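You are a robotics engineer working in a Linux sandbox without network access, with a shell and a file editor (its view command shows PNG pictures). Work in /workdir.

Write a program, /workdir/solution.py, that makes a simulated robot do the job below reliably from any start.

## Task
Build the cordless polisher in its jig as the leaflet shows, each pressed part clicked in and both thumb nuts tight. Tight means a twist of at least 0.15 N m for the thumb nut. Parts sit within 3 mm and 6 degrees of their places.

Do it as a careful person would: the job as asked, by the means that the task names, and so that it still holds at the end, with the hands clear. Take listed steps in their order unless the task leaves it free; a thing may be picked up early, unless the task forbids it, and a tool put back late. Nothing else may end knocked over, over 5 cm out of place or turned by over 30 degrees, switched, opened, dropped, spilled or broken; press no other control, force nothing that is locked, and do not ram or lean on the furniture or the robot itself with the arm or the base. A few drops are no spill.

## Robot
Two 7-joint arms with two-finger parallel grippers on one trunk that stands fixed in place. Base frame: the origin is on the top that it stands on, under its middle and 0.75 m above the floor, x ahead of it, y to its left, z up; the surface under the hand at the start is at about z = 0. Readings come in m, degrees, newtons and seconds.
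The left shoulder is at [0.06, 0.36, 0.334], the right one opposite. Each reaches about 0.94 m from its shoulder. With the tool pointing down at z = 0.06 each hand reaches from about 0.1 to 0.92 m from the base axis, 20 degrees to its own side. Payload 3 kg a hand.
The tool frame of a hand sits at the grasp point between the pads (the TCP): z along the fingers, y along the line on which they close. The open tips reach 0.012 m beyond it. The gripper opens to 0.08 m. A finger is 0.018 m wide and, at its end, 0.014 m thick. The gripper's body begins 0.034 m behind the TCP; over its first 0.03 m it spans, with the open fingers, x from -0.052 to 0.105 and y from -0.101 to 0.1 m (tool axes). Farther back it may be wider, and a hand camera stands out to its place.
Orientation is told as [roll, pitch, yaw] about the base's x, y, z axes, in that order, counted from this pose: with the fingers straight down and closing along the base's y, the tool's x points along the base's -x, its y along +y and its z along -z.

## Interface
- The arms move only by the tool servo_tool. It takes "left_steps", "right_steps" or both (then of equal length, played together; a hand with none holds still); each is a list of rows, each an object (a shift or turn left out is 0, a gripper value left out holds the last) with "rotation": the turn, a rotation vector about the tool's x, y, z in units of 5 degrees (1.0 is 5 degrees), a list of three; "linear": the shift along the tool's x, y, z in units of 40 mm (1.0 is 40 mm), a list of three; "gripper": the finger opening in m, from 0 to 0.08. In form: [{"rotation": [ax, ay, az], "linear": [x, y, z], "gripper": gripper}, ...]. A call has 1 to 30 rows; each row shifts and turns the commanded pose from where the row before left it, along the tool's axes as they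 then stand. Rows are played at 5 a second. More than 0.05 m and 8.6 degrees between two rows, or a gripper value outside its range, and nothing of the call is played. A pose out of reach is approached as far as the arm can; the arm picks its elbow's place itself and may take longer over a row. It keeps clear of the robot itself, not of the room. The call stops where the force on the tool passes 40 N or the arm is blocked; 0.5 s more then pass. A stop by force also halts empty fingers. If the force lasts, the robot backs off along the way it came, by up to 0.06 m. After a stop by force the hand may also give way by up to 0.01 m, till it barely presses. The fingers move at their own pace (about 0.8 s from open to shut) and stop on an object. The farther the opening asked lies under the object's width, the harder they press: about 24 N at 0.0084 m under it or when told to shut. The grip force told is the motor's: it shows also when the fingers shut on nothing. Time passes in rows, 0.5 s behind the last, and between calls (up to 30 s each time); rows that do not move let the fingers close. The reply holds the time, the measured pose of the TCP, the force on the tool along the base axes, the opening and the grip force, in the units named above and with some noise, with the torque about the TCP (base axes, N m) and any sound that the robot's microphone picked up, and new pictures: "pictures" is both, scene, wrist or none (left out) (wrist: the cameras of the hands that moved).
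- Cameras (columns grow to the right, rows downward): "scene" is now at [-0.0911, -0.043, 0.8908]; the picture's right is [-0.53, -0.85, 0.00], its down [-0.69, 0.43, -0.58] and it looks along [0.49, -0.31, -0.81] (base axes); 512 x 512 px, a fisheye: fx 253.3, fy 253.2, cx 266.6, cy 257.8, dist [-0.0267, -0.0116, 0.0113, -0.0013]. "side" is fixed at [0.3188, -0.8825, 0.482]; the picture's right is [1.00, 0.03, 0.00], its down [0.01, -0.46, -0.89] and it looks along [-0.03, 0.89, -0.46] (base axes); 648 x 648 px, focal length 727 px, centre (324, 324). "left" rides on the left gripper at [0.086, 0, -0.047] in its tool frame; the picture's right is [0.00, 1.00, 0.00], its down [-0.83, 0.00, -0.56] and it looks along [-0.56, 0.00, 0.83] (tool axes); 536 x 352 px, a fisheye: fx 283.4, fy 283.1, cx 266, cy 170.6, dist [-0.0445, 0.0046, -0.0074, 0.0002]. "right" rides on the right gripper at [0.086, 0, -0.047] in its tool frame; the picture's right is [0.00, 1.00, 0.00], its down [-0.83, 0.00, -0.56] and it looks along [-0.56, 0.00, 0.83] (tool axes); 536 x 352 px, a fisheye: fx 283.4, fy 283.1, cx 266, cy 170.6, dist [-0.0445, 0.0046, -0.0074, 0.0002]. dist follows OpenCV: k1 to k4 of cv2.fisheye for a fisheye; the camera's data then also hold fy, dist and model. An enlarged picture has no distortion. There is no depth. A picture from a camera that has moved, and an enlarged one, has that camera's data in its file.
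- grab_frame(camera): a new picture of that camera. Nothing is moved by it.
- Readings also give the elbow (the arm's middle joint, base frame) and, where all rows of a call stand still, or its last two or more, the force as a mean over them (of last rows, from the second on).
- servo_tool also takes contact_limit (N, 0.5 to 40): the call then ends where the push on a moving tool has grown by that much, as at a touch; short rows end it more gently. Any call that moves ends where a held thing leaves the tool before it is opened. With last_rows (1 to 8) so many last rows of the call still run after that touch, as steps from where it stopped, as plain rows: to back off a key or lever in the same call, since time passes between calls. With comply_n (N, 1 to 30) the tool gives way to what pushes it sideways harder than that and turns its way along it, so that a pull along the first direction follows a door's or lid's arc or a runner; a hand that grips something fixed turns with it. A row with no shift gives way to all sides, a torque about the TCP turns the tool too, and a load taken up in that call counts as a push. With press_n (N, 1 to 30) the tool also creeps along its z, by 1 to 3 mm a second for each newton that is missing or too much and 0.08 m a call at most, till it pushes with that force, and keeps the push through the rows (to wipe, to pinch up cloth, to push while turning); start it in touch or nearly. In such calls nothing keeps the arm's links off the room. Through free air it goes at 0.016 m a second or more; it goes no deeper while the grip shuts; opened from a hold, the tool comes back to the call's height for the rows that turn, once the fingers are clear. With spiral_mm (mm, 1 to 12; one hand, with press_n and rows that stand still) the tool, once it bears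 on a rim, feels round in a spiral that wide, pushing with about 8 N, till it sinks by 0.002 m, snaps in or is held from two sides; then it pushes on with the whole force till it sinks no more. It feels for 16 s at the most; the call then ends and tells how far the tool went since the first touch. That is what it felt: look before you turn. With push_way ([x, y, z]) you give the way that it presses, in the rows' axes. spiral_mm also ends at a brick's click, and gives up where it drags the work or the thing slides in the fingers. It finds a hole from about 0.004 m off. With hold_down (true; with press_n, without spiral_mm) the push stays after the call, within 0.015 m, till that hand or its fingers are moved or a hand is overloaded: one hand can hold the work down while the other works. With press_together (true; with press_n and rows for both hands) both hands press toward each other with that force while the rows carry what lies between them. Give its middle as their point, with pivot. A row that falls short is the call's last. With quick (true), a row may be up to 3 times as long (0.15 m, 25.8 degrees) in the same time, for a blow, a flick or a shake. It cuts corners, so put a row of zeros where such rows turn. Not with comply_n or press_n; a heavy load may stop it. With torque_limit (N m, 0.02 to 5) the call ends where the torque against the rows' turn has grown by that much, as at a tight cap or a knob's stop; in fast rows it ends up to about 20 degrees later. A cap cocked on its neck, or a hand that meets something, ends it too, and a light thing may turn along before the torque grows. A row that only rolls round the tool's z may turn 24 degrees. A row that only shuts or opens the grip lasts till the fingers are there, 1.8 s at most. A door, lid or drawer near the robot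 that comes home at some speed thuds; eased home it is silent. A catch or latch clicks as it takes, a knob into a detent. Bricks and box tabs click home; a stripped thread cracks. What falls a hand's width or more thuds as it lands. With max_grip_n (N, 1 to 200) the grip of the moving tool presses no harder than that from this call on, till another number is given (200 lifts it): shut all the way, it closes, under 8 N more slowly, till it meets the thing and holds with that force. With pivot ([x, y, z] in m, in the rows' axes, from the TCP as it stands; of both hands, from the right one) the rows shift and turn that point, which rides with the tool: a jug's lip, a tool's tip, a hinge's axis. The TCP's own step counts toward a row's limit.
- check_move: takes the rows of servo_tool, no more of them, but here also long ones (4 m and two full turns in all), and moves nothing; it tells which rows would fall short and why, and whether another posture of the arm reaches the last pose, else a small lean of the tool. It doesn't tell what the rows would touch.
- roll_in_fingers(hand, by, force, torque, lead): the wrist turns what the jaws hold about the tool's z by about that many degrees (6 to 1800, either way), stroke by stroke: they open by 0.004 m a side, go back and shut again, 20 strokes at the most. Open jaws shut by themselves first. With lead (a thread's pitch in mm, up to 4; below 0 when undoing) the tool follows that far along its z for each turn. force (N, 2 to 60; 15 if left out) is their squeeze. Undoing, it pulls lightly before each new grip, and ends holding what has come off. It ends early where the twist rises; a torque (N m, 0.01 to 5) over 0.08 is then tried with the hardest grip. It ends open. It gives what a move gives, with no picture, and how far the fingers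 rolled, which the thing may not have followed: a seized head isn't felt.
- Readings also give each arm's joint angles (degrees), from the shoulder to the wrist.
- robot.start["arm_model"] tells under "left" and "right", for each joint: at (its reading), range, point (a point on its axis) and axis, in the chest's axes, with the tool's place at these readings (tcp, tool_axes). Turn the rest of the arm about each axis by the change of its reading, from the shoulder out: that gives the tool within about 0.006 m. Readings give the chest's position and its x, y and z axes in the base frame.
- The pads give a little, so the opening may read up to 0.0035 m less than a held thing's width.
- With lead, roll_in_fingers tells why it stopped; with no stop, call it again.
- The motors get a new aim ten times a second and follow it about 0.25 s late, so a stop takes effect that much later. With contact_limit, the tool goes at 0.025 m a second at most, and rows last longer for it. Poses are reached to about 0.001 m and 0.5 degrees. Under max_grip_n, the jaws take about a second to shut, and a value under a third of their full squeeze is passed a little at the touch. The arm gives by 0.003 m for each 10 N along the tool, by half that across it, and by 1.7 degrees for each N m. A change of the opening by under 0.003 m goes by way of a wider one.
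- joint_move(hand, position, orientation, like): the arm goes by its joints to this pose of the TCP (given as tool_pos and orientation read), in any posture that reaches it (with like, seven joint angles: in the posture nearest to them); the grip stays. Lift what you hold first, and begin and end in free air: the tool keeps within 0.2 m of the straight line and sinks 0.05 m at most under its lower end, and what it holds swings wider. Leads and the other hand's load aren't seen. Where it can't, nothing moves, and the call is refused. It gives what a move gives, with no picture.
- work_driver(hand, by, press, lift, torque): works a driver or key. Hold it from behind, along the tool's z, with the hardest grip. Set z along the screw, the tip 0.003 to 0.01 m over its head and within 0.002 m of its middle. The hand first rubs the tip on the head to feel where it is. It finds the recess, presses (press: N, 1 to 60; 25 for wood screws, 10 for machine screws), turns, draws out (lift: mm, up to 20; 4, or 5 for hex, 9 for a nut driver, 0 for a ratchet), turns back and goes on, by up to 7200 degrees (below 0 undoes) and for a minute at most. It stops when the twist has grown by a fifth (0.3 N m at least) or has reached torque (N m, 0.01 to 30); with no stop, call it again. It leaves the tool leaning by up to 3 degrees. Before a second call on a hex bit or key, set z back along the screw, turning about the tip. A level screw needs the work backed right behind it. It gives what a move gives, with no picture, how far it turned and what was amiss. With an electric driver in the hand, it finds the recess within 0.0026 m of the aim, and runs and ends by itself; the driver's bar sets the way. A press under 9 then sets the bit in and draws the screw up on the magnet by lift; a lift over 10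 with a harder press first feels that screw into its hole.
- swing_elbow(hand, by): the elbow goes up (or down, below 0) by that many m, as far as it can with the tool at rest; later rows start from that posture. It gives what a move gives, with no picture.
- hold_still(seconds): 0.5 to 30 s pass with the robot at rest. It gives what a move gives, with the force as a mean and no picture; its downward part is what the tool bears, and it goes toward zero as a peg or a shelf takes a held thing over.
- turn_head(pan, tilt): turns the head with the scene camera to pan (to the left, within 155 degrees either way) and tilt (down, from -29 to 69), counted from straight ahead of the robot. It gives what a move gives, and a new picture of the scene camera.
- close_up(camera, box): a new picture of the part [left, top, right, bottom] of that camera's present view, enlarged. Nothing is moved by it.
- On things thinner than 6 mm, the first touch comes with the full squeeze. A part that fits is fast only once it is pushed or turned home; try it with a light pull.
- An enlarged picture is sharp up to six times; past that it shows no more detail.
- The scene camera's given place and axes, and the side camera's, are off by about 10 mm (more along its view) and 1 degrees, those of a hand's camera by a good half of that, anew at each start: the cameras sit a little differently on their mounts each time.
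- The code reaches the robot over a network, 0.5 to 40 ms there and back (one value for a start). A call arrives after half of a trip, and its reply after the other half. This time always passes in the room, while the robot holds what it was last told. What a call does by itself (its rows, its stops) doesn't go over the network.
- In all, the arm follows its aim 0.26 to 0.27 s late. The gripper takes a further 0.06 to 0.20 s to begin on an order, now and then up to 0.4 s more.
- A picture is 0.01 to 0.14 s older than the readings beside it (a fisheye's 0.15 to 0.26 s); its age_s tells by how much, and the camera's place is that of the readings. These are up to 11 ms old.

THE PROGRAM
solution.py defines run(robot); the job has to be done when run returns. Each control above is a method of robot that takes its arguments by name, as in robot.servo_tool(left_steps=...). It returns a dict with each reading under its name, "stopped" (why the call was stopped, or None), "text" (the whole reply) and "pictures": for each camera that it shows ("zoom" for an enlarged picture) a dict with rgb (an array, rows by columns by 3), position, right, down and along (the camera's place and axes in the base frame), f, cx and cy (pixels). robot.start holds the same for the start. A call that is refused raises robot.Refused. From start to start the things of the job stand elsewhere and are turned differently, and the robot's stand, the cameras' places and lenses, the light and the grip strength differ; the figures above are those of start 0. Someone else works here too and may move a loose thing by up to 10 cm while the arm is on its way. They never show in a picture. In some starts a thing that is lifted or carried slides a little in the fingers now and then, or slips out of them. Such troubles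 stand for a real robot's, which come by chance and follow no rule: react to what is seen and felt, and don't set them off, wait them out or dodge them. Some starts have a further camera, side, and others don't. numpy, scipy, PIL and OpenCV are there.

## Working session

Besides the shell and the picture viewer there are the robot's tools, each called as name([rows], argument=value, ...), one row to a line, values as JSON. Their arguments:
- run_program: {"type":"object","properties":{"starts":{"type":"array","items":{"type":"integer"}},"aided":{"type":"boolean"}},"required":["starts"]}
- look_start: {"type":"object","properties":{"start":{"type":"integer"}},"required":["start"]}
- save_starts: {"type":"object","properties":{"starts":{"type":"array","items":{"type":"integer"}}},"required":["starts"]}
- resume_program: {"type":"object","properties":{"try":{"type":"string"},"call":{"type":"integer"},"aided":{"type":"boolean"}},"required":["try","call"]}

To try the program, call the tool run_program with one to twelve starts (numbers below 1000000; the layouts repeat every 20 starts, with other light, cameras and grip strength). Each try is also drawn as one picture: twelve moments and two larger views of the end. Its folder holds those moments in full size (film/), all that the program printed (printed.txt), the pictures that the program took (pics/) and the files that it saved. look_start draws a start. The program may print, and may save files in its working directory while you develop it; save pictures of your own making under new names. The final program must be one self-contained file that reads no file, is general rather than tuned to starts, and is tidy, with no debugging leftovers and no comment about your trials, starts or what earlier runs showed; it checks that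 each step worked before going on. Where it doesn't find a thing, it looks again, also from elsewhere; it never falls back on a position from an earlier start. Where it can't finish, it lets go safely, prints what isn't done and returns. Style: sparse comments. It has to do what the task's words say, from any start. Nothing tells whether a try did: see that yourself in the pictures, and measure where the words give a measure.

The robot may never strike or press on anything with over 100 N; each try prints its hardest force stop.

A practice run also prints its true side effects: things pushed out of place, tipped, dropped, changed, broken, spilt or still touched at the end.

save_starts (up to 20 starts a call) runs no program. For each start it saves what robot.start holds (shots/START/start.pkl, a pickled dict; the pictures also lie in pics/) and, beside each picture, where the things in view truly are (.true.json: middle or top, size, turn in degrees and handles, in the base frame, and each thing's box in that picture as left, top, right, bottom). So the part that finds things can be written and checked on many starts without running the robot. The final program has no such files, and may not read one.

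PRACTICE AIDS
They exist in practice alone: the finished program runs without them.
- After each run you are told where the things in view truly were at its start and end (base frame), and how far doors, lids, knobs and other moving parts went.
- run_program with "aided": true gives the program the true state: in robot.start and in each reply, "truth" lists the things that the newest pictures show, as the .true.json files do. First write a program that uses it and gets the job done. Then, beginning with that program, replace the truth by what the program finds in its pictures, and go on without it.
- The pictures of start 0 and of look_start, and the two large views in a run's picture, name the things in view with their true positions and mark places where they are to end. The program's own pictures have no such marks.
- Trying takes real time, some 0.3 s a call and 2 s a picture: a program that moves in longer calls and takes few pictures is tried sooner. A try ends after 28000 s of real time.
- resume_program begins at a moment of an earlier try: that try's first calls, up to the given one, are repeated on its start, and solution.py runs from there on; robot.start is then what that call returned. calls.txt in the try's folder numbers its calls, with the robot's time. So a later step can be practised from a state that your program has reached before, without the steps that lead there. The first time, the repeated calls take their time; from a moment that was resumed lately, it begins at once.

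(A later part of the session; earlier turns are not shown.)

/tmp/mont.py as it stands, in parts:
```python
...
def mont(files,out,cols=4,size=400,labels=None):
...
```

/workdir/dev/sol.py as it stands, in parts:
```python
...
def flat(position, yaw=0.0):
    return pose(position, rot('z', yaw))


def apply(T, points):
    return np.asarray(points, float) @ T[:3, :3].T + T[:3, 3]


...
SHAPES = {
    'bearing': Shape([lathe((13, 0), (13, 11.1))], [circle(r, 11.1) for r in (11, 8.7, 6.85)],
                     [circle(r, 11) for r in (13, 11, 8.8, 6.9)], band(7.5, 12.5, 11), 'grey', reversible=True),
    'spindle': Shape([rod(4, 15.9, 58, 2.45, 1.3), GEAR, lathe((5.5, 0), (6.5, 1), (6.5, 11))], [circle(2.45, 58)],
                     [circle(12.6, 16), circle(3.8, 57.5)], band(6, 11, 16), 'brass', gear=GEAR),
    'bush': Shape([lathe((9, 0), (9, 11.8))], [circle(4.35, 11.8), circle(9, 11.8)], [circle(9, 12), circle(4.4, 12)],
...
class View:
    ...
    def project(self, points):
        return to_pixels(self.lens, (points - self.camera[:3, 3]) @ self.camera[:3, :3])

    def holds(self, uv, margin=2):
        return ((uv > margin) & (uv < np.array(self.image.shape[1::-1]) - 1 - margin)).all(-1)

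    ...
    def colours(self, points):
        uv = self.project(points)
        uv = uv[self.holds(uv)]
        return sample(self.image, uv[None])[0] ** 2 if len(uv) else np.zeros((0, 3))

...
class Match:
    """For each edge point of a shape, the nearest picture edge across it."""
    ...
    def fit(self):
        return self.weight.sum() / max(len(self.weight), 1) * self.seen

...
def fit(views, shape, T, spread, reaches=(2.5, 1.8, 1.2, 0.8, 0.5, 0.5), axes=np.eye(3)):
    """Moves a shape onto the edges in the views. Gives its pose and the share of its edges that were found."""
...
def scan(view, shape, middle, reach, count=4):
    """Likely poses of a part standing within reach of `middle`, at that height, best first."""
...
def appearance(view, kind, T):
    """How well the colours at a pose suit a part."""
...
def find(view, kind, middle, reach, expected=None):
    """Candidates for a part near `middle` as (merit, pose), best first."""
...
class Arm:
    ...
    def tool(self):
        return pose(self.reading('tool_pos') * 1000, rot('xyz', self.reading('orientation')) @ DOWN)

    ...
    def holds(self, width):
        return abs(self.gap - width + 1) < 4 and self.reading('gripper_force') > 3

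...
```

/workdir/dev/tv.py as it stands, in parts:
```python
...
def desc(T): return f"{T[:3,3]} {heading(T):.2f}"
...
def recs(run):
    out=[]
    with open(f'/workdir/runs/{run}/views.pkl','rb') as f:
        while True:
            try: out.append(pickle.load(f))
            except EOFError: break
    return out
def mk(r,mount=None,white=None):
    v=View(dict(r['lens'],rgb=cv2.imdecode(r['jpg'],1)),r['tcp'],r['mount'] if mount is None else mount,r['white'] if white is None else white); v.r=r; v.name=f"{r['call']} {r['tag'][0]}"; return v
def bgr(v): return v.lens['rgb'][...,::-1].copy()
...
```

```bash
cd /workdir; for s in 61 62 69; do echo "--- $s"; awk '/== top shell/,0' runs/038_start$s/log.txt | grep -vE "settle|plan|inspect|carry|stroke|cand|seen|pin |hold |grip |placed" | cut -c1-150; done
```

```text
--- 61
 338 == top shell call 269
 353    studs [272.23 -30.65   6.1 ] 90.20 154.8
 374    *** heard: pop call 295
 374    entry -3.8 4 False [-1.1  0.3 -1.1]
 377    seat 0.4 [-0.3  0.5  0.1]
 388    *** heard: snap call 305
 388    tamp spindle 10 -0.0 [-1.  -0.4  0.1]
 393    tamp speed 10 0.3 [-0.5 -0.7  0.9]
 398    tamp switch 10 0.1 [0.7 0.1 1.8]
 398 == first thumb nut call 312
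 417    STOP servo_tool stopped in row 12 (left hand): the held thing left the tool; the commanded pose is now the measured one
 417 TROUBLE stopped in row 12 (left hand): the held thing left the tool; the commanded pose is now the measured one
 424    hunt [ 192. -125.] 55 0.94 [ 192.15 -176.31    6.11] 0.00 tilt 0.0 
 457    entry -4.0 4 True [-1.9  1.3  0.8]
 537    roll ['fingers rolled: 1.0', 'stopped: the twist at the wrist rose to the torque asked for']
 540 == second thumb nut call 383
 570    entry -4.0 4 False [-0.5 -0.6 -1.2]
 651    roll ['fingers rolled: 11.0', 'stopped: the twist at the wrist rose to the torque asked for']
 654 == power button call 435
 677    *** heard: pop call 456
 677    entry -3.8 4 False [-0.3 -0.6  0.4]
 679    *** heard: snap call 458
 679    seat -0.3 [-0.4  0.6  4.5]
 689    tamp spindle 10 -0.0 [0.3 0.  0.9]
 695    tamp speed 10 0.1 [-0.5  0.7  0.2]
 702    tamp button 10 -0.2 [-0.7  0.   0.9]
 703 == speed wheel call 476
 724    entry -3.3 4 False [-0.1 -0.3  0.8]
 726    *** heard: snap call 497
 726    seat -0.2 [-1.2  2.1  5.6]
 731 == balance ring call 501
 757    STOP servo_tool stopped in row 7 (right hand): the held thing left the tool; the commanded pose is now the measured one
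 757 TROUBLE stopped in row 7 (right hand): the held thing left the tool; the commanded pose is now the measured one
 774      tumbled search
 774    hunt [245. 252.] 55 0.38 [210.26 301.61   9.34] 12.21 tilt 46.1 
 786    hunt [231. 342.] 20 0.94 [230.45 342.43   6.27] 0.00 tilt 0.0 
 815    entry -4.6 4 False [-0.1 -0.3 -0.7]
 816    *** heard: pop call 564
 818    seat -0.2 [-0.2 -1.8  5.9]
 828    *** heard: snap call 572
 828    tamp spindle 10 -0.0 [0.8 0.6 0.8]
 834    tamp wheel 10 -0.1 [-0.7  0.1  0.3]
 838    tamp button 10 -0.5 [-0.3  0.5  2. ]
 839 == backing plate call 581
 876    eased 49.2 12.1
 879    entry -4.3 4 False [-0.2  0.4 -0.4]
 881    *** heard: snap, pop call 622
 881    seat 1.5 [-0.1 -0.2 -0.2]
 891    tamp wheel 10 0.1 [-0.4  1.4  1.4]
 895    tamp button 10 -0.2 [-0.3 -0.9  2.8]
 896 == polishing pad call 633
 923    eased 54.300000000000004 11.8
 928    *** heard: snap call 694
 928    entry -3.7 4 False [0.6 0.5 0.9]
 929    seat 0.2 [-0.1  0.5  0.8]
 938    tamp pad 10 0.2 [-0.7  0.2  0.9]
 944    tamp wheel 10 0.1 [-0.9 -0.3  1.3]
 951    tamp button 10 -0.2 [-0.8  0.3  2.6]
--- 62
 338 == top shell call 267
 342 TROUBLE swing joint_move was refused: it found no way there; nothing moved
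 352    SHORT [-1.1  -2.74  3.  ] [ 53.5  -0.1   6.3 152.8   0.3  27.6 -30.5] ['t: 352.0']
 354    SHORT [-2.74  0.56 -3.9 ] [ 64.2  18.5   3.6 126.7  -1.3  34.5 -21.3] ['t: 354.2']
 354    studs [272.34 -30.34   6.3 ] 90.40 155.1
 357    SHORT [-0.01  4.42 -0.3 ] [ 67.8  46.9   2.3  81.1  -2.7  52.  -19. ] ['t: 356.6']
 372    *** heard: pop call 291
 372    entry -4.9 4 False [-0.3  0.1 -0.6]
 376    seat 0.3 [0.3 0.2 0.3]
 385    *** heard: snap call 300
 385    tamp spindle 10 -0.2 [0.5 0.  0.1]
 387    SHORT [ 1.46 -2.06  4.  ] [ 57.   13.3   3.9 147.1  -2.4  19.9 -26.5] ['t: 387.4']
 391    tamp speed 10 -0.1 [-1.   0.1  1.2]
 397    tamp switch 10 -0.1 [-0.3  0.   0.5]
 398 == first thumb nut call 310
 426    entry -1.0 4 True [ 0.8  0.2 -0.1]
 426    entry -4.0 8 False [-1.2  2.  -1.3]
 514    roll ['fingers rolled: 120.0']
 535    roll ['fingers rolled: 1.0', 'stopped: the twist at the wrist rose to the torque asked for']
 539 == second thumb nut call 367
 567    entry -4.3 4 True [-0.2  0.3 -0.3]
 648    roll ['fingers rolled: 1.0', 'stopped: the twist at the wrist rose to the torque asked for']
 651 == power button call 415
 673    *** heard: pop call 436
 673    entry -3.7 4 False [0.9 0.3 0.1]
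 676    *** heard: snap call 438
 676    seat -0.4 [-0.1  2.2  4. ]
 686    tamp spindle 10 -0.3 [ 0.8 -0.7  0.2]
 692    tamp speed 10 0.2 [-0.9  0.1  0.7]
 697    tamp button 10 -0.4 [-0.2 -0.5  1.1]
 698 == speed wheel call 454
 724    entry 0.2 4 True [0.2 1.3 1.2]
 725    entry -4.9 8 False [0.2 2.8 0.2]
 726    *** heard: snap call 481
 726    seat 0.0 [-0.1  0.8  1.1]
 730 == balance ring call 485
 747    SHORT [ 2.16 -1.46 -3.5 ] [ 39.5  66.7  57.   76.  -56.9  67.1 -33.5] ['t: 747.2']
 749    SHORT [-2.2  -0.54 31.5 ] [ 41.2  69.5  54.6  75.  -58.   64.3 -33. ] ['t: 748.6']
 767    entry -3.2 4 False [-0.5 -0.4 -0.5]
 769    *** heard: pop call 513
 770    seat 0.2 [ 0.9 -0.8  0.8]
 780    *** heard: snap call 521
 780    tamp spindle 10 -0.2 [-0.2  0.   2.6]
 786    tamp wheel 10 -0.2 [-0.3  0.2  1.6]
 792    tamp button 10 -0.4 [ 0.3 -0.2  3.8]
 792 == backing plate call 530
 830    eased 48.9 13.5
 835    entry -0.6 4 True [0.8 0.  0.6]
 836    entry -0.7 8 True [-1.  -0.7  3.4]
 841    SPIRAL [ -1.9  -0.3 -11.9]
 842    seat -0.7 [-0.6  1.   5.2]
 843    *** heard: pop call 576
 843    seat harder -2.3 [-0.3 -0.2 -0.3]
 850    SHORT [ 0.86  3.04 -3.3 ] [  9.5  20.9  45.2 145.7 -38.1  24.1  -1.1] ['t: 849.5']
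 854    tamp wheel 10 -0.1 [0.9 0.  0.6]
 861    tamp button 10 -0.3 [-1.9 -0.2  1.3]
 862 == polishing pad call 590
 874    SHORT [2.43 3.91 2.59] [ 64.4  65.1  19.9  51.9  -2.7  61.  -76. ] ['t: 874.0']
 880 TROUBLE the fingers did not close on the polishing pad
 892      tumbled search
 892    hunt [ 230. -429.] 55 0.78 [ 311.38 -384.36   28.57] -0.47 tilt 172.2 
 916 TROUBLE the polishing pad has to be turned up
 916    righting [ 278.84 -316.91   37.65] [-242.08   50.  ] left 93 drop 0 refused 71
 932    set down [-1.84 -0.39 -2.95] [-0.7  1.4  1.4]
 944    SHORT [-1.26 -3.77 -0.85] [71.6 39.8  0.4 92.3 -0.5 48.  -9.9] ['t: 943.5']
 947    SHORT [2.29 3.34 2.75] [ 57.3  43.5  16.3  87.  -14.4  51.6 -93.5] ['t: 947.3']
 951      tumbled search
 951    hunt [ 279. -314.] 55 0.97 [ 294.46 -335.09   29.59] 103.28 tilt 73.4 
 960    SHORT [-1.86 -2.71  2.62] [69.5 40.8  2.3 93.2 -2.8 36.1  3.4] ['t: 960.0']
 968 TROUBLE the polishing pad has to be turned up
 968    righting [ 292.84 -316.91   26.55] [-241.02   45.  ] left 18 drop -0 refused 3
 979    set down [-0.44 -0.69 -0.95] [ 0.  -0.3  0.1]
 995    hunt [ 293. -317.] 55 0.91 [ 292.49 -316.16    6.49] 0.00 tilt 0.0 
1017    eased 54.199999999999996 14.1
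1023    entry -4.0 4 False [-0.4  0.4 -0.1]
1024    *** heard: snap call 814
1024    seat -0.7 [0.  1.6 4.4]
1032    tamp pad 10 -0.2 [-0.1  0.4  0.8]
1039    tamp wheel 10 -0.1 [-0.1 -0.2  1. ]
1045    tamp button 10 -0.4 [0.  0.6 2.4]
--- 69
 314 == top shell call 248
 330    studs [271.48 -31.13   6.  ] 90.04 154.7
 344    STOP servo_tool stopped in row 10 (left hand): the held thing left the tool; the commanded pose is now the measured one
 344 TROUBLE stopped in row 10 (left hand): the held thing left the tool; the commanded pose is now the measured one
 350    hunt [ 297. -195.] 55 0.92 [ 309.94 -268.39   18.2 ] 87.74 tilt 25.2 
 361    studs [271.71 -31.18   6.  ] 90.00 154.7
 368 TROUBLE the top shell has to be set down and taken afresh
 376    set down [ 0.36  0.17 10.97] [ 0.1 -1.2 -0.1]
 383    hunt [ 316. -327.] 55 0.91 [ 311.77 -327.67    6.32] 90.65 tilt 0.0 
 389    studs [271.64 -31.27   6.  ] 89.98 155.0
 412    *** heard: pop call 331
 412    entry -3.6 4 False [-0.6 -0.3 -0.5]
 415    seat 0.0 [0.  0.  0.2]
 424    tamp spindle 10 0.1 [-0.4 -1.   0.4]
 428    tamp speed 10 0.3 [ 0.6 -0.1  0.9]
 433    tamp switch 10 0.3 [-0.8 -0.6  0.7]
 434 == first thumb nut call 347
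 461    entry -4.3 4 True [-0.6  1.   1. ]
 539    roll ['fingers rolled: 120.0']
 559    roll ['fingers rolled: 2.0', 'stopped: the twist at the wrist rose to the torque asked for']
 563 == second thumb nut call 403
 590    entry -4.3 4 True [-0.6  0.2 -0.1]
 670    roll ['fingers rolled: 11.0', 'stopped: the twist at the wrist rose to the torque asked for']
 673 == power button call 451
 690    STOP servo_tool stopped in row 7 (left hand): the held thing left the tool; the commanded pose is now the measured one
 690 TROUBLE stopped in row 7 (left hand): the held thing left the tool; the commanded pose is now the measured one
 698    hunt [237. -93.] 55 0.86 [ 212.65 -118.      6.12] 0.00 tilt 0.0 
 724    entry -3.9 4 False [ 0.2  0.1 -0.4]
 726    *** heard: snap, pop call 496
 726    seat 0.2 [0.3 0.6 1.8]
 736    *** heard: snap call 504
 736    tamp spindle 10 0.1 [-0.2  0.7  1.8]
 740    tamp speed 10 0.1 [ 0.1 -0.6  1.1]
 745    tamp button 10 -0.2 [-0.2 -0.3  2.1]
 746 == speed wheel call 511
 769    entry -4.0 4 False [ 0.1  0.6 -0.2]
 771    *** heard: snap call 534
 771    seat 0.3 [-1.1  1.4 -0.8]
 775 == balance ring call 538
 807    entry -3.9 4 False [ 1.3  0.3 -1. ]
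 808    *** heard: pop call 563
 810    seat -0.3 [-0.1 -1.5  4.5]
 819    *** heard: snap call 570
 819    tamp spindle 10 0.0 [ 0.   0.2 -1.2]
 824    tamp wheel 10 0.2 [0.4 0.3 0.7]
 829    tamp button 10 -0.0 [-0.5 -0.1  1.5]
 830 == backing plate call 577
 865    eased 48.4 21.8
 868    entry -3.5 4 False [-0.1  0.  -0.5]
 870    *** heard: snap, pop call 618
 870    seat 0.2 [0.1 0.3 3.4]
 880    tamp wheel 10 0.0 [ 0.1 -0.3  0.2]
 885    tamp button 10 -0.1 [0.6 0.2 2.1]
 886 == polishing pad call 630
 897    SHORT [ 3.34 -2.28  2.89] [ 65.3  66.8  19.2  48.5  -2.   62.  -76.4] ['t: 897.2']
 912    eased 53.8 21.5
 915    entry -2.7 4 False [ 0.3 -0.6  0.3]
 916    *** heard: snap call 689
 916    seat -0.0 [-0.2  0.4  1.1]
 927    tamp pad 10 0.0 [0.  0.3 2. ]
 932    tamp wheel 10 0.2 [ 0.1 -0.5  0.7]
 939    tamp button 10 -0.3 [-1.1  0.   8.6]
```

```bash
cd /workdir; grep -il "pull" runs/0[0-3]*/solution.py | head -3; grep -l -i "pull" runs/0*/printed.txt runs/0*/log.txt | head -20; cat dev/mech.py | head -80
```

```text
runs/031_start37/solution.py
runs/034_start1/solution.py
runs/034_start10/solution.py
runs/031_start37/log.txt
import numpy as np, cv2, pickle
from scipy.spatial.transform import Rotation as Rot
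np.set_printoptions(suppress=True, precision=1, linewidth=200)
DOWN = np.diag([-1.0, 1.0, -1.0])
def axes(yaw, lean=0):
    return Rot.from_euler('ZY', [yaw, lean], degrees=True).as_matrix() @ DOWN
def save(name, pic):
    cv2.imwrite(name + '.png', pic['rgb'][..., ::-1]); pickle.dump(pic, open(name + '.pkl', 'wb'))
class Arm:
    def __init__(s, robot, hand):
        s.r, s.h = robot, hand; s.sg = 1 if hand == 'right' else -1
        s.take(robot.start if hand + '_tool_pos' in robot.start else robot.hold_still(seconds=.5)); s.sync()
    def take(s, r):
        s.last = r; s.pos = np.array(r[s.h + '_tool_pos']) * 1000
        s.R = Rot.from_euler('xyz', r[s.h + '_orientation'], degrees=True).as_matrix() @ DOWN
        s.F = np.array(r[s.h + '_force']); s.gap = r[s.h + '_finger_gap'] * 1000
        for l in r['text'].split('\n'):
            if l.startswith('heard'): print('      ***', l, s.pos, r['t'])
        return r
    def sync(s): s.cp, s.cR = s.pos.copy(), s.R.copy()
    def log(s, tag):
        r = s.last
        extra = [l for l in r['text'].split('\n') if not l.startswith(('left', 'right_', 'right joints', 'chest', 'head', 't:', 'heard'))]
        print(f"{tag:10s}", s.pos, r[s.h + '_orientation'], 'F', s.F, 'M', r[s.h + '_moment'], 'gap %.1f' % s.gap, r[s.h + '_gripper_force'], ' | '.join(extra)[:330].replace('the force on the tool changed by as much as was asked; the commanded pose now lies on the row\'s line, as far along as the tool got', 'touch'))
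    def servo(s, rows, **kw):
        return s.take(s.r.servo_tool(**{s.h + '_steps': rows}, **kw))
    def go(s, p, R=None, grip=None, step=40, tail=0, **kw):
        p = np.array(p, float); R = s.cR if R is None else R
        rv = Rot.from_matrix(s.cR.T @ R).as_rotvec()
        n = int(max(1, np.ceil(np.linalg.norm(p - s.cp) / step), np.ceil(np.degrees(np.linalg.norm(rv)) / 8)))
        rows = [{'linear': ((s.cR @ Rot.from_rotvec(rv * i / n).as_matrix()).T @ (p - s.cp) / n / 40).tolist(), 'rotation': (np.degrees(rv) / n / 5).tolist()} for i in range(n)] + [{} for _ in range(tail)]
        if grip is not None: rows[0]['gripper'] = grip / 1000
        for i in range(0, len(rows), 30):
            r = s.servo(rows[i:i + 30], **kw)
            if r['stopped']:
                d = (p - s.cp) / np.linalg.norm(p - s.cp)
                s.cp = s.cp + d * ((s.pos - s.cp) @ d); return r
        s.cp, s.cR = p, R
        return r
    def grip(s, g, **kw): return s.servo([{'gripper': g / 1000}], **kw)
    def jump(s, p, yaw, lean=0):
        d = np.array(p[:2]) - [60, -360 * s.sg]; az = np.degrees(np.arctan2(d[1], d[0])) * s.sg
        r = np.hypot(*d) - 88; h = p[2] + 207 - 334; D = np.hypot(r, h)
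        j2 = 90 - np.degrees(np.arctan2(h, r) + np.arccos(np.clip((326.6**2 + D * D - 392.8**2) / (2 * 326.6 * D), -1, 1))) - 14.6
        j4 = 206.7 - np.degrees(np.arccos(np.clip((326.6**2 + 392.8**2 - D * D) / (2 * 326.6 * 392.8), -1, 1)))
        R = axes(yaw, lean)
        s.take(s.r.joint_move(hand=s.h, position=(np.array(p) / 1000).tolist(), orientation=Rot.from_matrix(R @ DOWN).as_euler('xyz', degrees=True).tolist(), like=[az, j2, 0, j4, 0, 180 - j2 - j4, az - yaw * s.sg]))
        s.cp, s.cR = np.array(p, float), R
    def fine(s, p, tol=0.3):
        p = np.array(p, float); off = np.zeros(3)
        for k in range(5):
            s.go(p + off + [0, 0, 6]); s.go(p + off, step=3)
            e = p - s.pos
            if np.hypot(*e[:2]) < tol: break
            off[:2] += e[:2] * 0.8
        print('   fine', k, e, off)
    def down(s, z, lim=4, step=1.5):
        return s.go([s.cp[0], s.cp[1], z], step=step, contact_limit=lim)
    def up(s, z):
        p = np.array([s.cp[0], s.cp[1], z]); r = s.go(p, step=15)
        if np.linalg.norm(s.pos - p) > 1.5: s.cp = s.pos.copy(); r = s.go(p, step=15)
        return r
    def press(s, n, rows=10, **kw):
        r = s.servo([{} for _ in range(rows)], press_n=n, **kw); s.sync(); return r
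    def snap(s, name, box=None):
        if box is None: save(name, s.r.grab_frame(camera=s.h)['pictures'][s.h])
        else:
            p = s.r.close_up(camera=s.h, box=box)['pictures']['zoom']; p['tcp'] = s.pos; save(name, p)
    def pick(s, name, xy, tip, yaw, w, lean=0, fly=110):
        s.go([*xy, fly], axes(yaw, lean), grip=min(80, w + 14)); s.go([*xy, 6 + tip + 12 + 15]); s.fine([*xy, 6 + tip + 12 + 4]); s.down(6 + tip + 12, 5); print('==', name)
        s.grip(0); s.log('grip'); s.held = np.r_[xy, 6] - s.pos
        s.go(s.cp + [0, 0, 15], step=5); s.up(fly); s.snap('hand_' + name, [158, 132, 378, 352])
    def over(s, xy, z, yaw, lean=0, fly=110):
        s.go([*xy, fly], axes(yaw, lean)); s.go([*xy, z + 12]); s.fine([*xy, z])
```

```bash
cd /workdir; grep -i -B3 -A6 "pull" runs/031_start37/log.txt | cut -c1-200 | head -120; ls runs | cut -d_ -f1 | sort | uniq -c | tr '\n' ' '; grep -l -i "pull" runs/*/log.txt runs/*/printed.txt 2>/dev/null
```

```text
 815    inspect [(0.98, '[272.7   77.97  56.3 ] 89.83', 'TRUE-off [0.3  0.03 0.2 ] yaw -45.0 tilt 2')] [0.98 0.19]
 818    settle 2 [-0.38 -0.46  0.  ]
 822    grip [0.2  0.03 0.3 ] gap 48.1 29.4
 823    pull 1.20 [-0.3  0.6  0.2] gap 48.1
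 824    pull 1.30 [ 0.2 -0.4 -2.9] gap 48.1
 826    pull 2.30 [-0.8 -0.8 -2.8] gap 48.1
 827    pull 3.60 [ 0.  -0.7 -2.8] gap 48.1
 828    pull 3.50 [ 0.7  0.4 -3.4] gap 48.1
 830    pull 4.40 [ 0.   0.1 -2.8] gap 48.1
 831    pull 5.30 [ 0.3 -0.6 -4.1] gap 48.1
 832    pull 6.50 [-0.3 -0.8 -3.1] gap 48.1
 834    pull 7.30 [-0.2  0.1 -3.4] gap 48.1
 835    pull 8.80 [ 0.2 -0.7 -4.1] gap 48.1
 837    pull 11.70 [-0.2 -1.2 -3.9] gap 48.1
 838    pull 14.70 [-0.5  0.1 -3.8] gap 48.1
 840    pull 17.40 [ 0.  -1.7 -3.1] gap 48.1
 840 {'e ring': ([272.0, 78.0, 65.0], 4), 'pindle': ([272.0, 79.0, 57.0], 2), ' plate': ([273.0, 78.0, 87.0], 2)}
 842    push 14.20 [-1.2  0.8 -4.1] gap 48.1
 844    push 12.10 [ 1.   0.4 -1.9] gap 48.1
 846    push 10.90 [-0.2  1.4  3.4] gap 48.0
 848    push 10.70 [-1.2  0.8 12.4] gap 48.0
 849    push 2.60 [-0.2  1.6 -3. ] gap 48.1
      1 003       1 004       1 005       1 006       1 007       1 008       1 009       1 010       8 011       1 012       1 013       1 014       1 015       1 016       1 017       1 018       1 019       1 020       4 021       8 022       1 023       2 024      11 025       1 026       1 027      12 028       6 029      12 030       1 031      12 032      12 033      12 034      12 035      12 036      12 037      12 038 runs/031_start37/log.txt
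```

```bash
cd /workdir; grep -n -i -B3 -A14 "pull" runs/031_start37/solution.py | tail -90 | cut -c1-220; ls -t /tmp/*.py | head -40
```

```text
1555-        job.lost = job.seat(step)[:3, 3]
1556-        T = job.locate(step); log('at', desc(T), zs())
1557-        job.pick(step); job.z0 = arm.tool[2, 3]
1558:        creep(job, -1, 10, 'pull')
1559:        creep(job, -3, 3, 'pull')
1560-        arm.look_between_fingers(); log(zs())
1561-        creep(job, 3, 5, 'push')
1562-        creep(job, 1, 10, 'push')
1563-        creep(job, -1, 6, 'back')
1564-        job.release(step)
1565-    job.lost = job.seat(step)[:3, 3]
1566-    T = job.locate(step); log('at', desc(T), zs())
/tmp/e9.py
/tmp/ent.py
/tmp/x3.py
/tmp/t_plan2.py
/tmp/e5.py
/tmp/e4.py
/tmp/e3.py
/tmp/mo1.py
/tmp/t_rest5.py
/tmp/sp7.py
/tmp/e2.py
/tmp/sp6.py
/tmp/sp5.py
/tmp/sp4.py
/tmp/sp3.py
/tmp/x2.py
/tmp/e1.py
/tmp/sp2.py
/tmp/sp1.py
/tmp/v.py
/tmp/x.py
/tmp/t_fp.py
/tmp/t_rest4.py
/tmp/t_rest3.py
/tmp/t_rest2.py
/tmp/t_rest.py
/tmp/mkh.py
/tmp/jm.py
/tmp/base.py
/tmp/e.py
/tmp/t_plan.py
/tmp/mock.py
/tmp/slips.py
/tmp/t_nom.py
/tmp/d3.py
/tmp/d2.py
/tmp/t_new.py
/tmp/pr.py
/tmp/show.py
/tmp/t_old.py
```

```bash
cd /workdir; awk '/== polishing pad/,/set down/' runs/038_start62/log.txt | cut -c1-200; echo; awk '/== motor/,/== switch/' runs/038_start63/log.txt | cut -c1-200; echo;  awk '/== first thumb/,/entry/' runs/038_start64/log.txt | cut -c1-200; echo; awk '/== motor/,/== switch/' runs/038_start72/log.txt | cut -c1-200
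```

```text
 862 == polishing pad call 590
 868    pin 0.92 [ 1.38 -0.19] [272.96  79.47]
 868    plan [-150.  -16.] [ 229.87 -429.41   28.51] False 70.0 tried 38 room 12.0
 874    SHORT [2.43 3.91 2.59] [ 64.4  65.1  19.9  51.9  -2.7  61.  -76. ] ['t: 874.0']
 874    inspect [(0.94, '[ 230.29 -429.89    6.3 ] 0.00', '')] [0.94 0.27]
 877    settle 2 [0.31 0.46 1.7 ]
 880    grip [-1.99 -1.41 -0.61] gap 0.0 17.2
 880 TROUBLE the fingers did not close on the polishing pad
 888      cand 0.57 [ 309.04 -388.34    1.32] -0.51 tilt 11.9 doubt 
 888      cand 0.65 [ 315.35 -384.59    5.09] -0.41 tilt 15.9  
 888      cand 0.78 [ 311.38 -384.36   28.57] -0.47 tilt 172.2  
 892      tumbled search
 892    hunt [ 230. -429.] 55 0.78 [ 311.38 -384.36   28.57] -0.47 tilt 172.2 
 905    pin 0.98 [ 1.35 -0.16] [272.92  79.5 ]
 905    plan [-135.  -30.] [ 313.   -383.98   27.64] True 69.7 tried 0 room 12.0
 911    settle 0 [-0.01  0.53 -0.93]
 916    grip [ 2.4  -0.32 -0.54] gap 54.2 26.2
 916 TROUBLE the polishing pad has to be turned up
 916    righting [ 278.84 -316.91   37.65] [-242.08   50.  ] left 93 drop 0 refused 71
 916    carry [53, 53, 29, 9, 10, 12, 13, 14, 14, 15, 15, 15, 16, 16, 16, 16, 15, 15, 14, 18, 18, 18] x [315. 295. 279.] 0.88
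 929    settle 2 [ 0.52  1.11 -0.78]
 932    set down [-1.84 -0.39 -2.95] [-0.7  1.4  1.4]

 197 == motor call 143
 198    housing 0.72 [272.48 -29.26   6.  ] 90.03
 198    plan [ 90.29 -16.  ] [227.25 268.58  27.21] False 42.0 tried 0 room 11.9
 201    inspect [(0.88, '[227.06 280.31   6.  ] 89.96', '')] [0.87 0.51]
 205    settle 2 [-0.26  0.45  0.72]
 207    grip [ 1.75  0.29 -1.61] gap 27.4 27.6
 207    carry [6, 6, 6, 6, 6, 15, 15, 15, 21, 42, 54, 54, 54, 30, 42, 54, 54, 16] x [229. 232. 272.] 0.58
 214    hold 0.74 [-0.4  -0.24 -0.4 ] 
 216    settle 2 [0.16 0.38 0.17]
 218    entry -3.3 4 True [ 0.5 -0.4  0.2]
 219    seat 3.7 [ 0.5 -0.8  0.5]
 224    settle 1 [ 0.11 -0.46  0.2 ]
 226    tamp motor 8 5.4 [-0.1  0.2  0.6]
 227    tamp motor 14 5.3 [-0.1  1.   0.8]
 229    tamp motor 22 4.7 [ 0.7  0.5 -0.5]
 230 TROUBLE the motor is not in its place
 236      cand 0.79 [273.27  33.18  10.29] 90.08 tilt 0.0  
 236      cand 0.79 [273.28  33.16  10.3 ] 90.09 tilt 0.0  
 236      cand 0.78 [273.27  33.17  10.29] 90.09 tilt 0.0  
 236      cand 0.78 [273.27  33.16  10.3 ] 90.10 tilt 0.0  
 236      cand 0.79 [273.27  33.19  10.29] 90.07 tilt 0.0  
 242      tumbled search
 242      cand 0.57 [281.02  39.96  21.59] 93.07 tilt 30.8  
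 242      cand 0.56 [281.06  39.86  21.63] 92.91 tilt 30.7  
 242      cand 0.52 [287.63  41.41  25.  ] 94.64 tilt 56.3  
 242    hunt [272.  34.] 55 0.79 [273.28  33.16  10.3 ] 90.09 tilt 0.0 
 263    settle 1 [-0.55  0.39  0.5 ]
 266    tamp motor 8 0.1 [-0.1  0.   0.6]
 267 == switch call 188

 383 == first thumb nut call 304
 388    pin 0.98 [0.35 0.33] [271.72   0.52]
 388    plan [-105.    0.] [ 226.8  -209.48   21.4 ] False 33.5 tried 0 room 8.5
 393    inspect [(0.94, '[ 226.8  -209.89    6.2 ] 0.00', '')] [0.93 0.38]
 395    settle 1 [ 0.54 -0.08  0.5 ]
 398    grip [-0.7   0.29 -0.  ] gap 0.1 26.7
 398 TROUBLE the fingers did not close on the first thumb nut
 404      cand 0.97 [ 226.96 -265.12    5.61] 0.00 tilt 0.0  taken
 404      cand 0.97 [ 226.96 -265.12    5.62] 0.00 tilt 0.0  taken
 404      cand 0.57 [ 226.34 -260.32   11.23] 0.00 tilt 0.0 doubt taken
 404      cand 0.97 [ 226.97 -265.11    5.62] 0.00 tilt 0.0  taken
 404      cand 0.47 [ 226.51 -260.2     4.84] 0.00 tilt 0.0  taken
 404      cand 0.5 [ 223.69 -269.71    6.5 ] 0.00 tilt 0.0  taken
 408      tumbled search
 408      cand 0.98 [ 226.99 -264.87    5.7 ] -36.55 tilt 1.8  taken
 408      cand 0.98 [ 226.99 -264.88    5.7 ] -1.90 tilt 1.7  taken
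 408      cand 0.54 [ 233.98 -261.98   19.47] 151.47 tilt 75.7 doubt taken
 408      cand 0.47 [ 291.85 -265.25   16.7 ] -90.09 tilt 87.0  
 408      cand 0.98 [ 226.99 -264.89    5.69] -163.46 tilt 1.8  taken
 408    hunt [ 227. -209.] 55 0.47 [ 291.85 -265.25   16.7 ] -90.09 tilt 87.0 
 420      cand 0.94 [ 289.88 -276.13    5.96] 0.00 tilt 0.0  
 420      cand 0.94 [ 289.88 -276.13    5.96] 0.00 tilt 0.0  
 420    hunt [ 286. -266.] 20 0.94 [ 289.88 -276.13    5.96] 0.00 tilt 0.0 
 431    pin 0.97 [0.03 0.14] [271.41   0.34]
 431    plan [-120.    0.] [ 226.95 -264.3    21.4 ] False 33.5 tried 0 room 9.4
 436    inspect [(0.98, '[ 227.15 -264.95    6.2 ] 0.00', '')] [0.98 0.45]
 439    settle 1 [ 0.19 -0.57 -0.2 ]
 442    grip [ 0.75  0.75 -0.2 ] gap 17.5 34.8
 442    carry [14, 14, 14, 14, 14, 14, 14, 14, 14, 14, 20, 20, 23, 23, 23, 23, 20, 17, 14, 14, 14, 14, 14, 26, 47, 56, 60, 60, 60] x [228. 192. 271.] 0.51
 450    hold 0.83 [-1.84 -0.01  0.23] 
 454    settle 4 [ 0.13  0.47 -0.9 ]
 456    entry -4.5 4 False [ 0.9 -0.6 -0.4]

 198 == motor call 135
 199    housing 0.73 [272.34 -29.59   6.  ] 90.05
 199    plan [ 90.17 -16.  ] [227.03 268.5   27.21] False 42.0 tried 0 room 12.0
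 202    SHORT [-4.73  1.   -0.01] [ 66.4  30.8   8.9 116.3   0.8  17.9 -17.3] ['t: 202.0']
 202    inspect [(0.91, '[227.06 280.18   6.  ] 89.97', '')] [0.91 0.52]
 206    settle 2 [-0.08  0.22 -0.61]
 209    grip [ 0.65 -0.98  1.19] gap 0.1 34.1
 209 TROUBLE the fingers did not close on the motor
 222      tumbled search
 222    hunt [227. 280.] 55 0.13 [208.79 354.82  -0.02] 3.46 tilt 0.0 
 248      cand 0.78 [220.3  192.89   6.39] 98.67 tilt 1.8  
 248      cand 0.77 [220.29 192.89   6.38] 98.67 tilt 1.7  
 254      tumbled search
 254    hunt [220. 192.] 20 0.78 [220.3  192.89   6.39] 98.67 tilt 1.8 
 276    SHORT [-0.9  -4.01 -2.2 ] [ 62.2   7.3  -1.3 150.3   0.9  22.3 -29.9] ['t: 276.2']
 276    housing 0.7 [272.43 -29.44   6.  ] 90.05
 276    plan [ 98.72 -16.  ] [221.65 181.91  27.21] False 42.0 tried 0 room 5.9
 278    SHORT [ 1.95  4.09 -1.11] [ 63.3  21.5  10.3 132.4  14.6  12.3 -40.3] ['t: 278.5']
 278    inspect [(0.88, '[219.82 192.73   6.  ] 98.84', '')] [0.88 0.55]
 282    settle 2 [ 0.37 -0.43 -1.19]
 285    grip [-1.41  1.74 -0.91] gap 27.0 43.9
 285    carry [15, 15, 15, 18, 18, 18, 18, 18, 18, 18, 42, 54, 54, 16] x [220. 212. 273.] 0.36
 291    hold 0.81 [-0.65 -0.17 -0.16] 
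 295    settle 4 [-0.09 -0.    0.29]
 296    entry -0.2 4 True [-0.5 -0.4 -0.6]
 301    settle 4 [0.11 0.2  0.49]
 302    entry 0.1 4 True [-0.2 -0.5  0.9]
 307    settle 5 [-0.67 -0.9   0.89]
 309    entry -0.1 4 True [-0.1  0.3  1.3]
 310    settle 0 [ 0.21  0.1  -0.61]
 312    entry -3.9 4 True [ 0.6 -0.9  1.3]
 313    seat 3.1 [-0.4  0.4  0.5]
 319    settle 3 [-0.6   0.58 -0.2 ]
 322    tamp motor 8 0.2 [-0.6  0.  -0.1]
 323 == switch call 220
```

```bash
cd /workdir; grep -E "==|hunt|TROUBLE|inspect" runs/038_start63/log.txt | cut -c1-170; grep -c . runs/038_start63/log.txt; grep "seen" runs/038_start63/log.txt | cut -c1-900
```

```text
  98 == ball bearing call 56
 112    inspect [(1.0, '[307.08 155.19   6.  ] 0.00', '')] [1.  0.1]
 139 == geared spindle call 89
 145    inspect [(0.85, '[231.82 155.09   6.  ] 0.00', '')] [0.84 0.42]
 166 == spindle bush call 115
 170    inspect [(0.99, '[226.66 214.92   6.  ] 0.00', '')] [0.99 0.13]
 197 == motor call 143
 201    inspect [(0.88, '[227.06 280.31   6.  ] 89.96', '')] [0.87 0.51]
 230 TROUBLE the motor is not in its place
 242    hunt [272.  34.] 55 0.79 [273.28  33.16  10.3 ] 90.09 tilt 0.0 
 267 == switch call 188
 277    hunt [272. -56.] 55 0.46 [ 308.92 -115.1     9.68] -178.60 tilt 88.2 
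 317    hunt [308. -94.] 20 0.45 [302.76 -76.48  -2.25] 0.91 tilt 2.0 
 356    hunt [272. -29.] 55 0.43 [242.12 -91.73   1.07] -1.83 tilt 0.0 
 383    hunt [242. -92.] 20 0.49 [ 241.93 -100.58   -2.25] 0.02 tilt 0.0 
 409    hunt [306. -96.] 20 0.47 [303.74 -87.71  -0.61] -0.06 tilt 1.7 
 470    hunt [ 273. -129.] 55 0.5 [ 321.58 -176.83   30.96] 89.72 tilt 131.8 
 502    hunt [ 321. -193.] 20 0.36 [ 296.82 -173.21   24.19] 89.84 tilt 19.7 
 532    hunt [235. -61.] 20 0.51 [244.1  -82.83   0.05] 0.04 tilt 2.3 
 569    hunt [172. -29.] 55 0.31 [233.26 -81.5    3.76] 0.00 tilt 0.0 
 595    hunt [372. -29.] 55 0.39 [310.36  20.97  -0.52] -9.13 tilt 0.0 
 620    hunt [ 173. -129.] 55 0.27 [ 181.93 -134.41    4.26] -0.51 tilt 2.8 
 645    hunt [ 373. -129.] 55 0.51 [ 327.19 -173.56   33.68] 88.06 tilt 130.8 
 673    hunt [ 330. -190.] 20 0.28 [ 306.13 -183.41   18.13] 88.52 tilt 23.6 
 699    hunt [272.  71.] 55 0.54 [309.79  48.74  16.48] 1.10 tilt 88.3 
 727    hunt [310.  27.] 20 0.48 [303.94   8.13  17.9 ] 179.34 tilt 90.0 
 756    hunt [372.  71.] 55 0.18 [304.64  34.11  -1.23] 6.35 tilt 23.4 
 779    hunt [172.  71.] 55 0.39 [240.86  25.18   1.07] -1.31 tilt 19.8 
 803    hunt [ 273. -229.] 55 0.38 [ 268.22 -174.41   -2.  ] 90.01 tilt 2.4 
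 846    hunt [317. 237.] 20 0.96 [306.96 270.02   6.32] -90.11 tilt 0.4 
 856    inspect [(1.0, '[306.88 270.44   6.  ] 90.10', '')] [0.99 0.28]
 884 == speed control call 455
 888    inspect [(0.97, '[306.98 215.13   6.  ] 90.23', '')] [0.97 0.35]
 912 == battery pack call 481
 917    inspect [(0.97, '[302.3  354.89   6.  ] 90.11', '')] [0.97 0.55]
 940 == top shell call 508
 959    inspect [(0.92, '[ 315.82 -327.31    6.  ] 90.05', '')] [0.92 0.92]
1003 == first thumb nut call 555
1013    inspect [(0.93, '[ 227.18 -210.26    6.  ] 0.00', '')] [0.93 0.41]
1148 == second thumb nut call 612
1160    inspect [(0.95, '[ 227.06 -265.16    6.  ] 0.00', '')] [0.95 0.4 ]
1267 == power button call 668
1273    inspect [(1.0, '[ 209.26 -120.21    6.  ] 0.00', '')] [1.   0.32]
1310 == speed wheel call 703
1315    inspect [(0.99, '[208.79  59.82   6.  ] 0.00', '')] [0.99 0.64]
1339 == balance ring call 731
1358    inspect [(0.94, '[226.81 354.7    6.  ] 0.00', '')] [0.94 0.36]
1399 == backing plate call 781
1419    inspect [(0.95, '[ 229.82 -345.09    6.  ] 0.00', '')] [0.95 0.24]
1470 == polishing pad call 841
1482    inspect [(0.94, '[ 230.22 -429.8     6.  ] 0.00', '')] [0.94 0.25]
372
  98    seen {'bearing': [(0.95, [307, 155])], 'spindle': [(0.87, [232, 155])], 'bush': [(0.94, [227, 214])], 'motor': [(0.87, [227, 280])], 'switch': [], 'speed': [(0.9, [307, 214])], 'battery': [(0.81, [302, 355])], 'lid': [(1.0, [316, -327])], 'nut': [(1.0, [227, -210]), (0.99, [227, -265])], 'button': [(0.93, [209, -120])], 'wheel': [(0.96, [209, 60])], 'ring': [(0.99, [227, 354])], 'plate': [(0.88, [230, -345])], 'pad': [(0.98, [230, -429])]}
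 940    seen {'bearing': [], 'spindle': [], 'bush': [], 'motor': [], 'switch': [], 'speed': [], 'battery': [], 'lid': [(1.0, [316, -327])], 'nut': [(1.0, [227, -210]), (0.99, [227, -265])], 'button': [(0.93, [209, -120])], 'wheel': [(0.96, [209, 60])], 'ring': [(0.99, [227, 354])], 'plate': [(0.88, [230, -345])], 'pad': [(0.98, [230, -429])]}
```

```bash
cd /workdir; cat dev/mont.py; cat > /tmp/v2.py <<'E'
from tv import *
R=[r for r in recs('038_start62') if r['tag'][0]=='hunt']
print([(r['call'],r['tag'][1]) for r in R])
ims=[cv2.resize(bgr(mk(r)),(420,420)) for r in R[:6]]
cv2.imwrite('/tmp/v62.png',np.vstack([np.hstack(ims[:3]),np.hstack(ims[3:6])]))
E
cd dev; PYTHONPATH=. timeout 100 python /tmp/v2.py
```

```text
import sys,cv2,numpy as np
def mont(files,out,cols=4,size=400,labels=None):
    ims=[]
    for i,f in enumerate(files):
        im=cv2.imread(f) if isinstance(f,str) else f
        s=size/max(im.shape[:2]); im=cv2.resize(im,None,fx=s,fy=s,interpolation=cv2.INTER_AREA)
        c=np.zeros((size,size,3),'uint8'); c[:im.shape[0],:im.shape[1]]=im[:size,:size]
        t=labels[i] if labels else (f.split('/')[-1][:-4] if isinstance(f,str) else '')
        cv2.putText(c,t,(4,14),0,.45,(0,255,255),1,cv2.LINE_AA); ims.append(c)
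    while len(ims)%cols: ims.append(np.zeros_like(ims[0]))
    cv2.imwrite(out,np.vstack([np.hstack(ims[i:i+cols]) for i in range(0,len(ims),cols)]))
if __name__=='__main__':
    mont(sys.argv[4:],sys.argv[1],int(sys.argv[2]),int(sys.argv[3]))Traceback (most recent call last):
  File "/tmp/v2.py", line 1, in <module>
    from tv import *
  File "/workdir/dev/tv.py", line 2, in <module>
    from p1_vision import *
  File "/workdir/dev/p1_vision.py", line 7, in <module>
    import cv2
ModuleNotFoundError: No module named 'cv2'
```

View /tmp/v62.png

```text
The path /tmp/v62.png does not exist. Please provide a valid path.
```

View /tmp/v62.png

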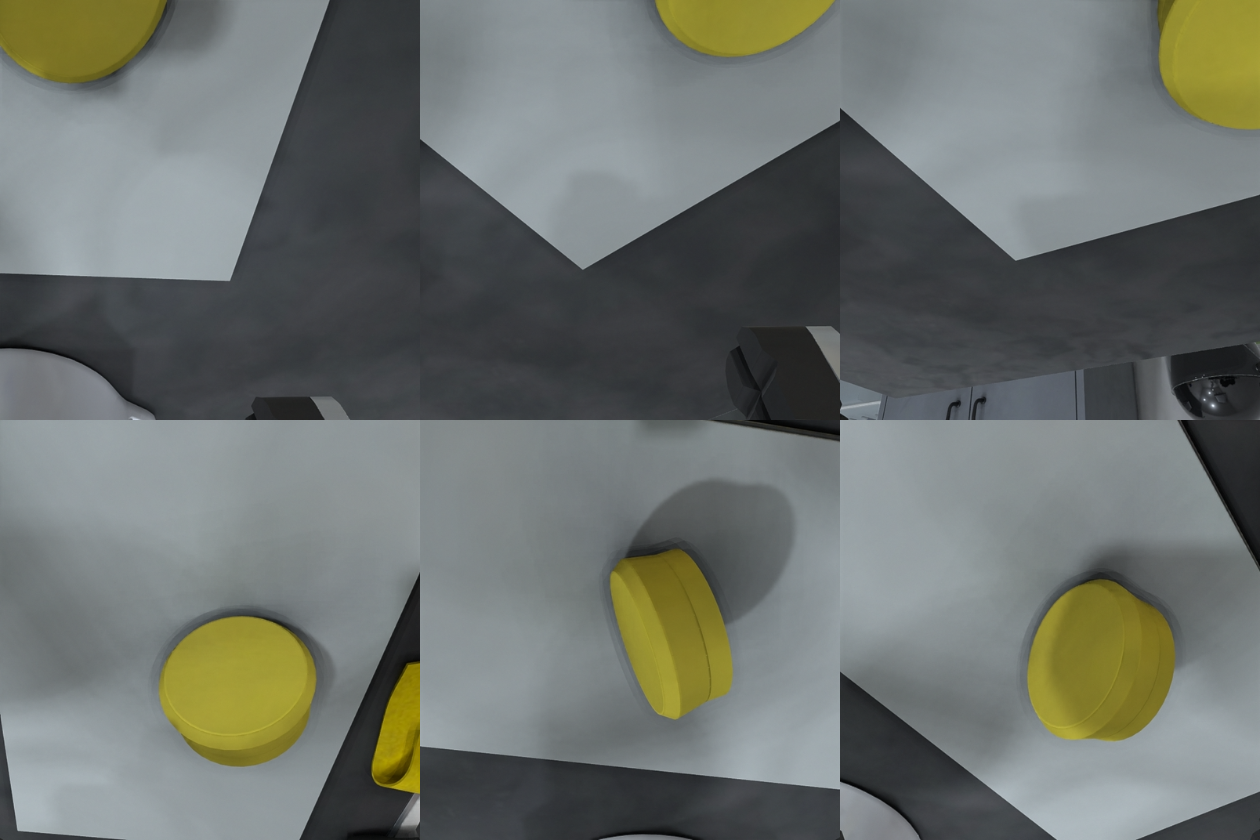

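```bash
cd /workdir/dev; cat > /tmp/v3.py <<'E'
from tv import *
R=[r for r in recs('038_start63') if r['tag'][0]=='survey']
print([(r['call'],r['hand']) for r in R])
ims=[]
for r in R:
    if r['hand']!='right': continue
    v=mk(r); T=flat([307,270,6],90)
    if not v.holds(v.project(T[:3,3])): continue
    sh=SHAPES['switch']; T2,s=fit([v],sh,T,[5,5,0,0,0,8])
    print(r['call'],v.tool[:3,3],desc(T2),round(s,2),'app',appearance(v,'switch',T2),'seen',Match(v,sh,T2,.5).seen, 'col',np.median(v.colours(apply(T2,sh.face)),0)/v.white, v.white)
    origin=v.camera[:3,3]; mid=np.r_[origin[:2]+np.array([0,1])*.55*origin[2],6]
    print('   ',[(round(m,2),T[:2,3].round()) for m,T in find(v,'switch',mid,.7*origin[2])],[T[:2,3].round() for T in scan(v,sh,mid,.7*origin[2],8)])
    ims.append(bgr(v))
mont(ims[:4],'/tmp/v63.png',2,560)
E
PYTHONPATH=.:$PYTHONPATH timeout 100 python /tmp/v3.py; grep -h " seen " ../runs/03[38]*/log.txt | grep -v "'bearing': \[\]" | python -c "
import sys,ast,collections,numpy as np
D=collections.defaultdict(list)
for l in sys.stdin:
    d=ast.literal_eval(l.split('seen ')[1])
    for k,v in d.items(): D[k].append(v[0][0] if v else 0)
for k,v in D.items(): print(k,sorted(v)[:8])
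"
```

```text
[(24, 'left'), (27, 'left'), (30, 'left'), (50, 'right'), (53, 'right'), (56, 'right'), (213, 'left'), (216, 'left'), (219, 'left'), (240, 'left'), (256, 'right'), (259, 'right'), (262, 'right'), (265, 'right'), (290, 'left'), (304, 'left'), (307, 'left'), (355, 'left'), (376, 'left'), (411, 'right')]
50 [273.2  39.3 191.5] [307.39 269.38   6.  ] 89.15 0.94 app 1.0 seen 0.8803418803418803 col [0.29 0.28 0.28] [0.66 0.64 0.61]
    [(0.43, array([299., 237.])), (0.33, array([355., 238.])), (0.26, array([230., 240.])), (0.24, array([405., 121.]))] [array([300., 239.]), array([405., 120.]), array([354., 239.]), array([230., 239.]), array([406., 224.]), array([406., 239.]), array([355., 152.]), array([355., 210.])]
53 [271.4 161.9 191.2] [307.09 269.84   6.  ] 89.71 0.95 app 1.0 seen 1.0 col [0.31 0.3  0.3 ] [0.66 0.64 0.61]
    [(0.39, array([306., 254.])), (0.32, array([228., 252.])), (0.31, array([408., 215.])), (0.29, array([408., 240.]))] [array([305., 254.]), array([228., 251.]), array([407., 237.]), array([407., 212.]), array([408., 201.]), array([233., 322.]), array([307., 269.]), array([354., 361.])]
56 [271.7 267.7 190. ] [307.16 269.88   6.  ] 90.38 1.0 app 1.0 seen 1.0 col [0.3  0.29 0.3 ] [0.66 0.64 0.61]
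    [(0.5, array([307., 264.])), (0.41, array([227., 258.])), (0.32, array([380., 455.])), (0.26, array([397., 278.]))] [array([228., 258.]), array([380., 456.]), array([397., 279.]), array([306., 261.]), array([307., 270.]), array([400., 286.]), array([416., 335.]), array([353., 339.])]
262 [272.4  40.4 189.7] [307.37 269.55   6.  ] 89.06 0.93 app 1.0 seen 0.8717948717948718 col [0.27 0.26 0.26] [0.66 0.64 0.61]
    [(0.41, array([299., 237.])), (0.35, array([355., 234.])), (0.35, array([408., 226.])), (0.24, array([406., 122.]))] [array([405., 120.]), array([300., 239.]), array([354., 238.]), array([406., 224.]), array([354., 154.]), array([408., 238.]), array([354., 224.]), array([354., 202.])]
411 [322.9  40.6 190.3] [307.17 269.25   6.  ] 91.63 0.98 app 1.0 seen 0.8803418803418803 col [0.3  0.29 0.29] [0.66 0.64 0.61]
    [(0.51, array([317., 237.])), (0.36, array([359., 237.])), (0.27, array([360., 230.])), (0.27, array([411., 121.]))] [array([359., 239.]), array([410., 120.]), array([316., 239.]), array([360., 229.]), array([359., 213.]), array([359., 198.]), array([385., 133.]), array([359., 158.])]
bearing [0.87, 0.88, 0.89, 0.9, 0.91, 0.92, 0.93, 0.93]
spindle [0.73, 0.75, 0.78, 0.8, 0.8, 0.81, 0.81, 0.82]
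bush [0.84, 0.84, 0.85, 0.86, 0.86, 0.86, 0.86, 0.86]
motor [0.78, 0.81, 0.82, 0.85, 0.86, 0.86, 0.86, 0.87]
switch [0, 0.8, 0.84, 0.85, 0.85, 0.86, 0.89, 0.89]
speed [0.85, 0.86, 0.86, 0.86, 0.87, 0.87, 0.87, 0.87]
battery [0.69, 0.71, 0.72, 0.73, 0.78, 0.79, 0.79, 0.8]
lid [0.81, 0.81, 0.84, 0.85, 0.86, 0.9, 0.91, 0.92]
nut [0.89, 0.91, 0.91, 0.91, 0.94, 0.96, 0.98, 0.98]
button [0.85, 0.85, 0.87, 0.88, 0.88, 0.89, 0.89, 0.9]
wheel [0.92, 0.93, 0.93, 0.93, 0.94, 0.94, 0.94, 0.95]
ring [0.88, 0.88, 0.89, 0.9, 0.91, 0.91, 0.93, 0.94]
plate [0.8, 0.82, 0.83, 0.83, 0.84, 0.84, 0.84, 0.85]
pad [0.96, 0.96, 0.97, 0.97, 0.97, 0.97, 0.97, 0.97]
```

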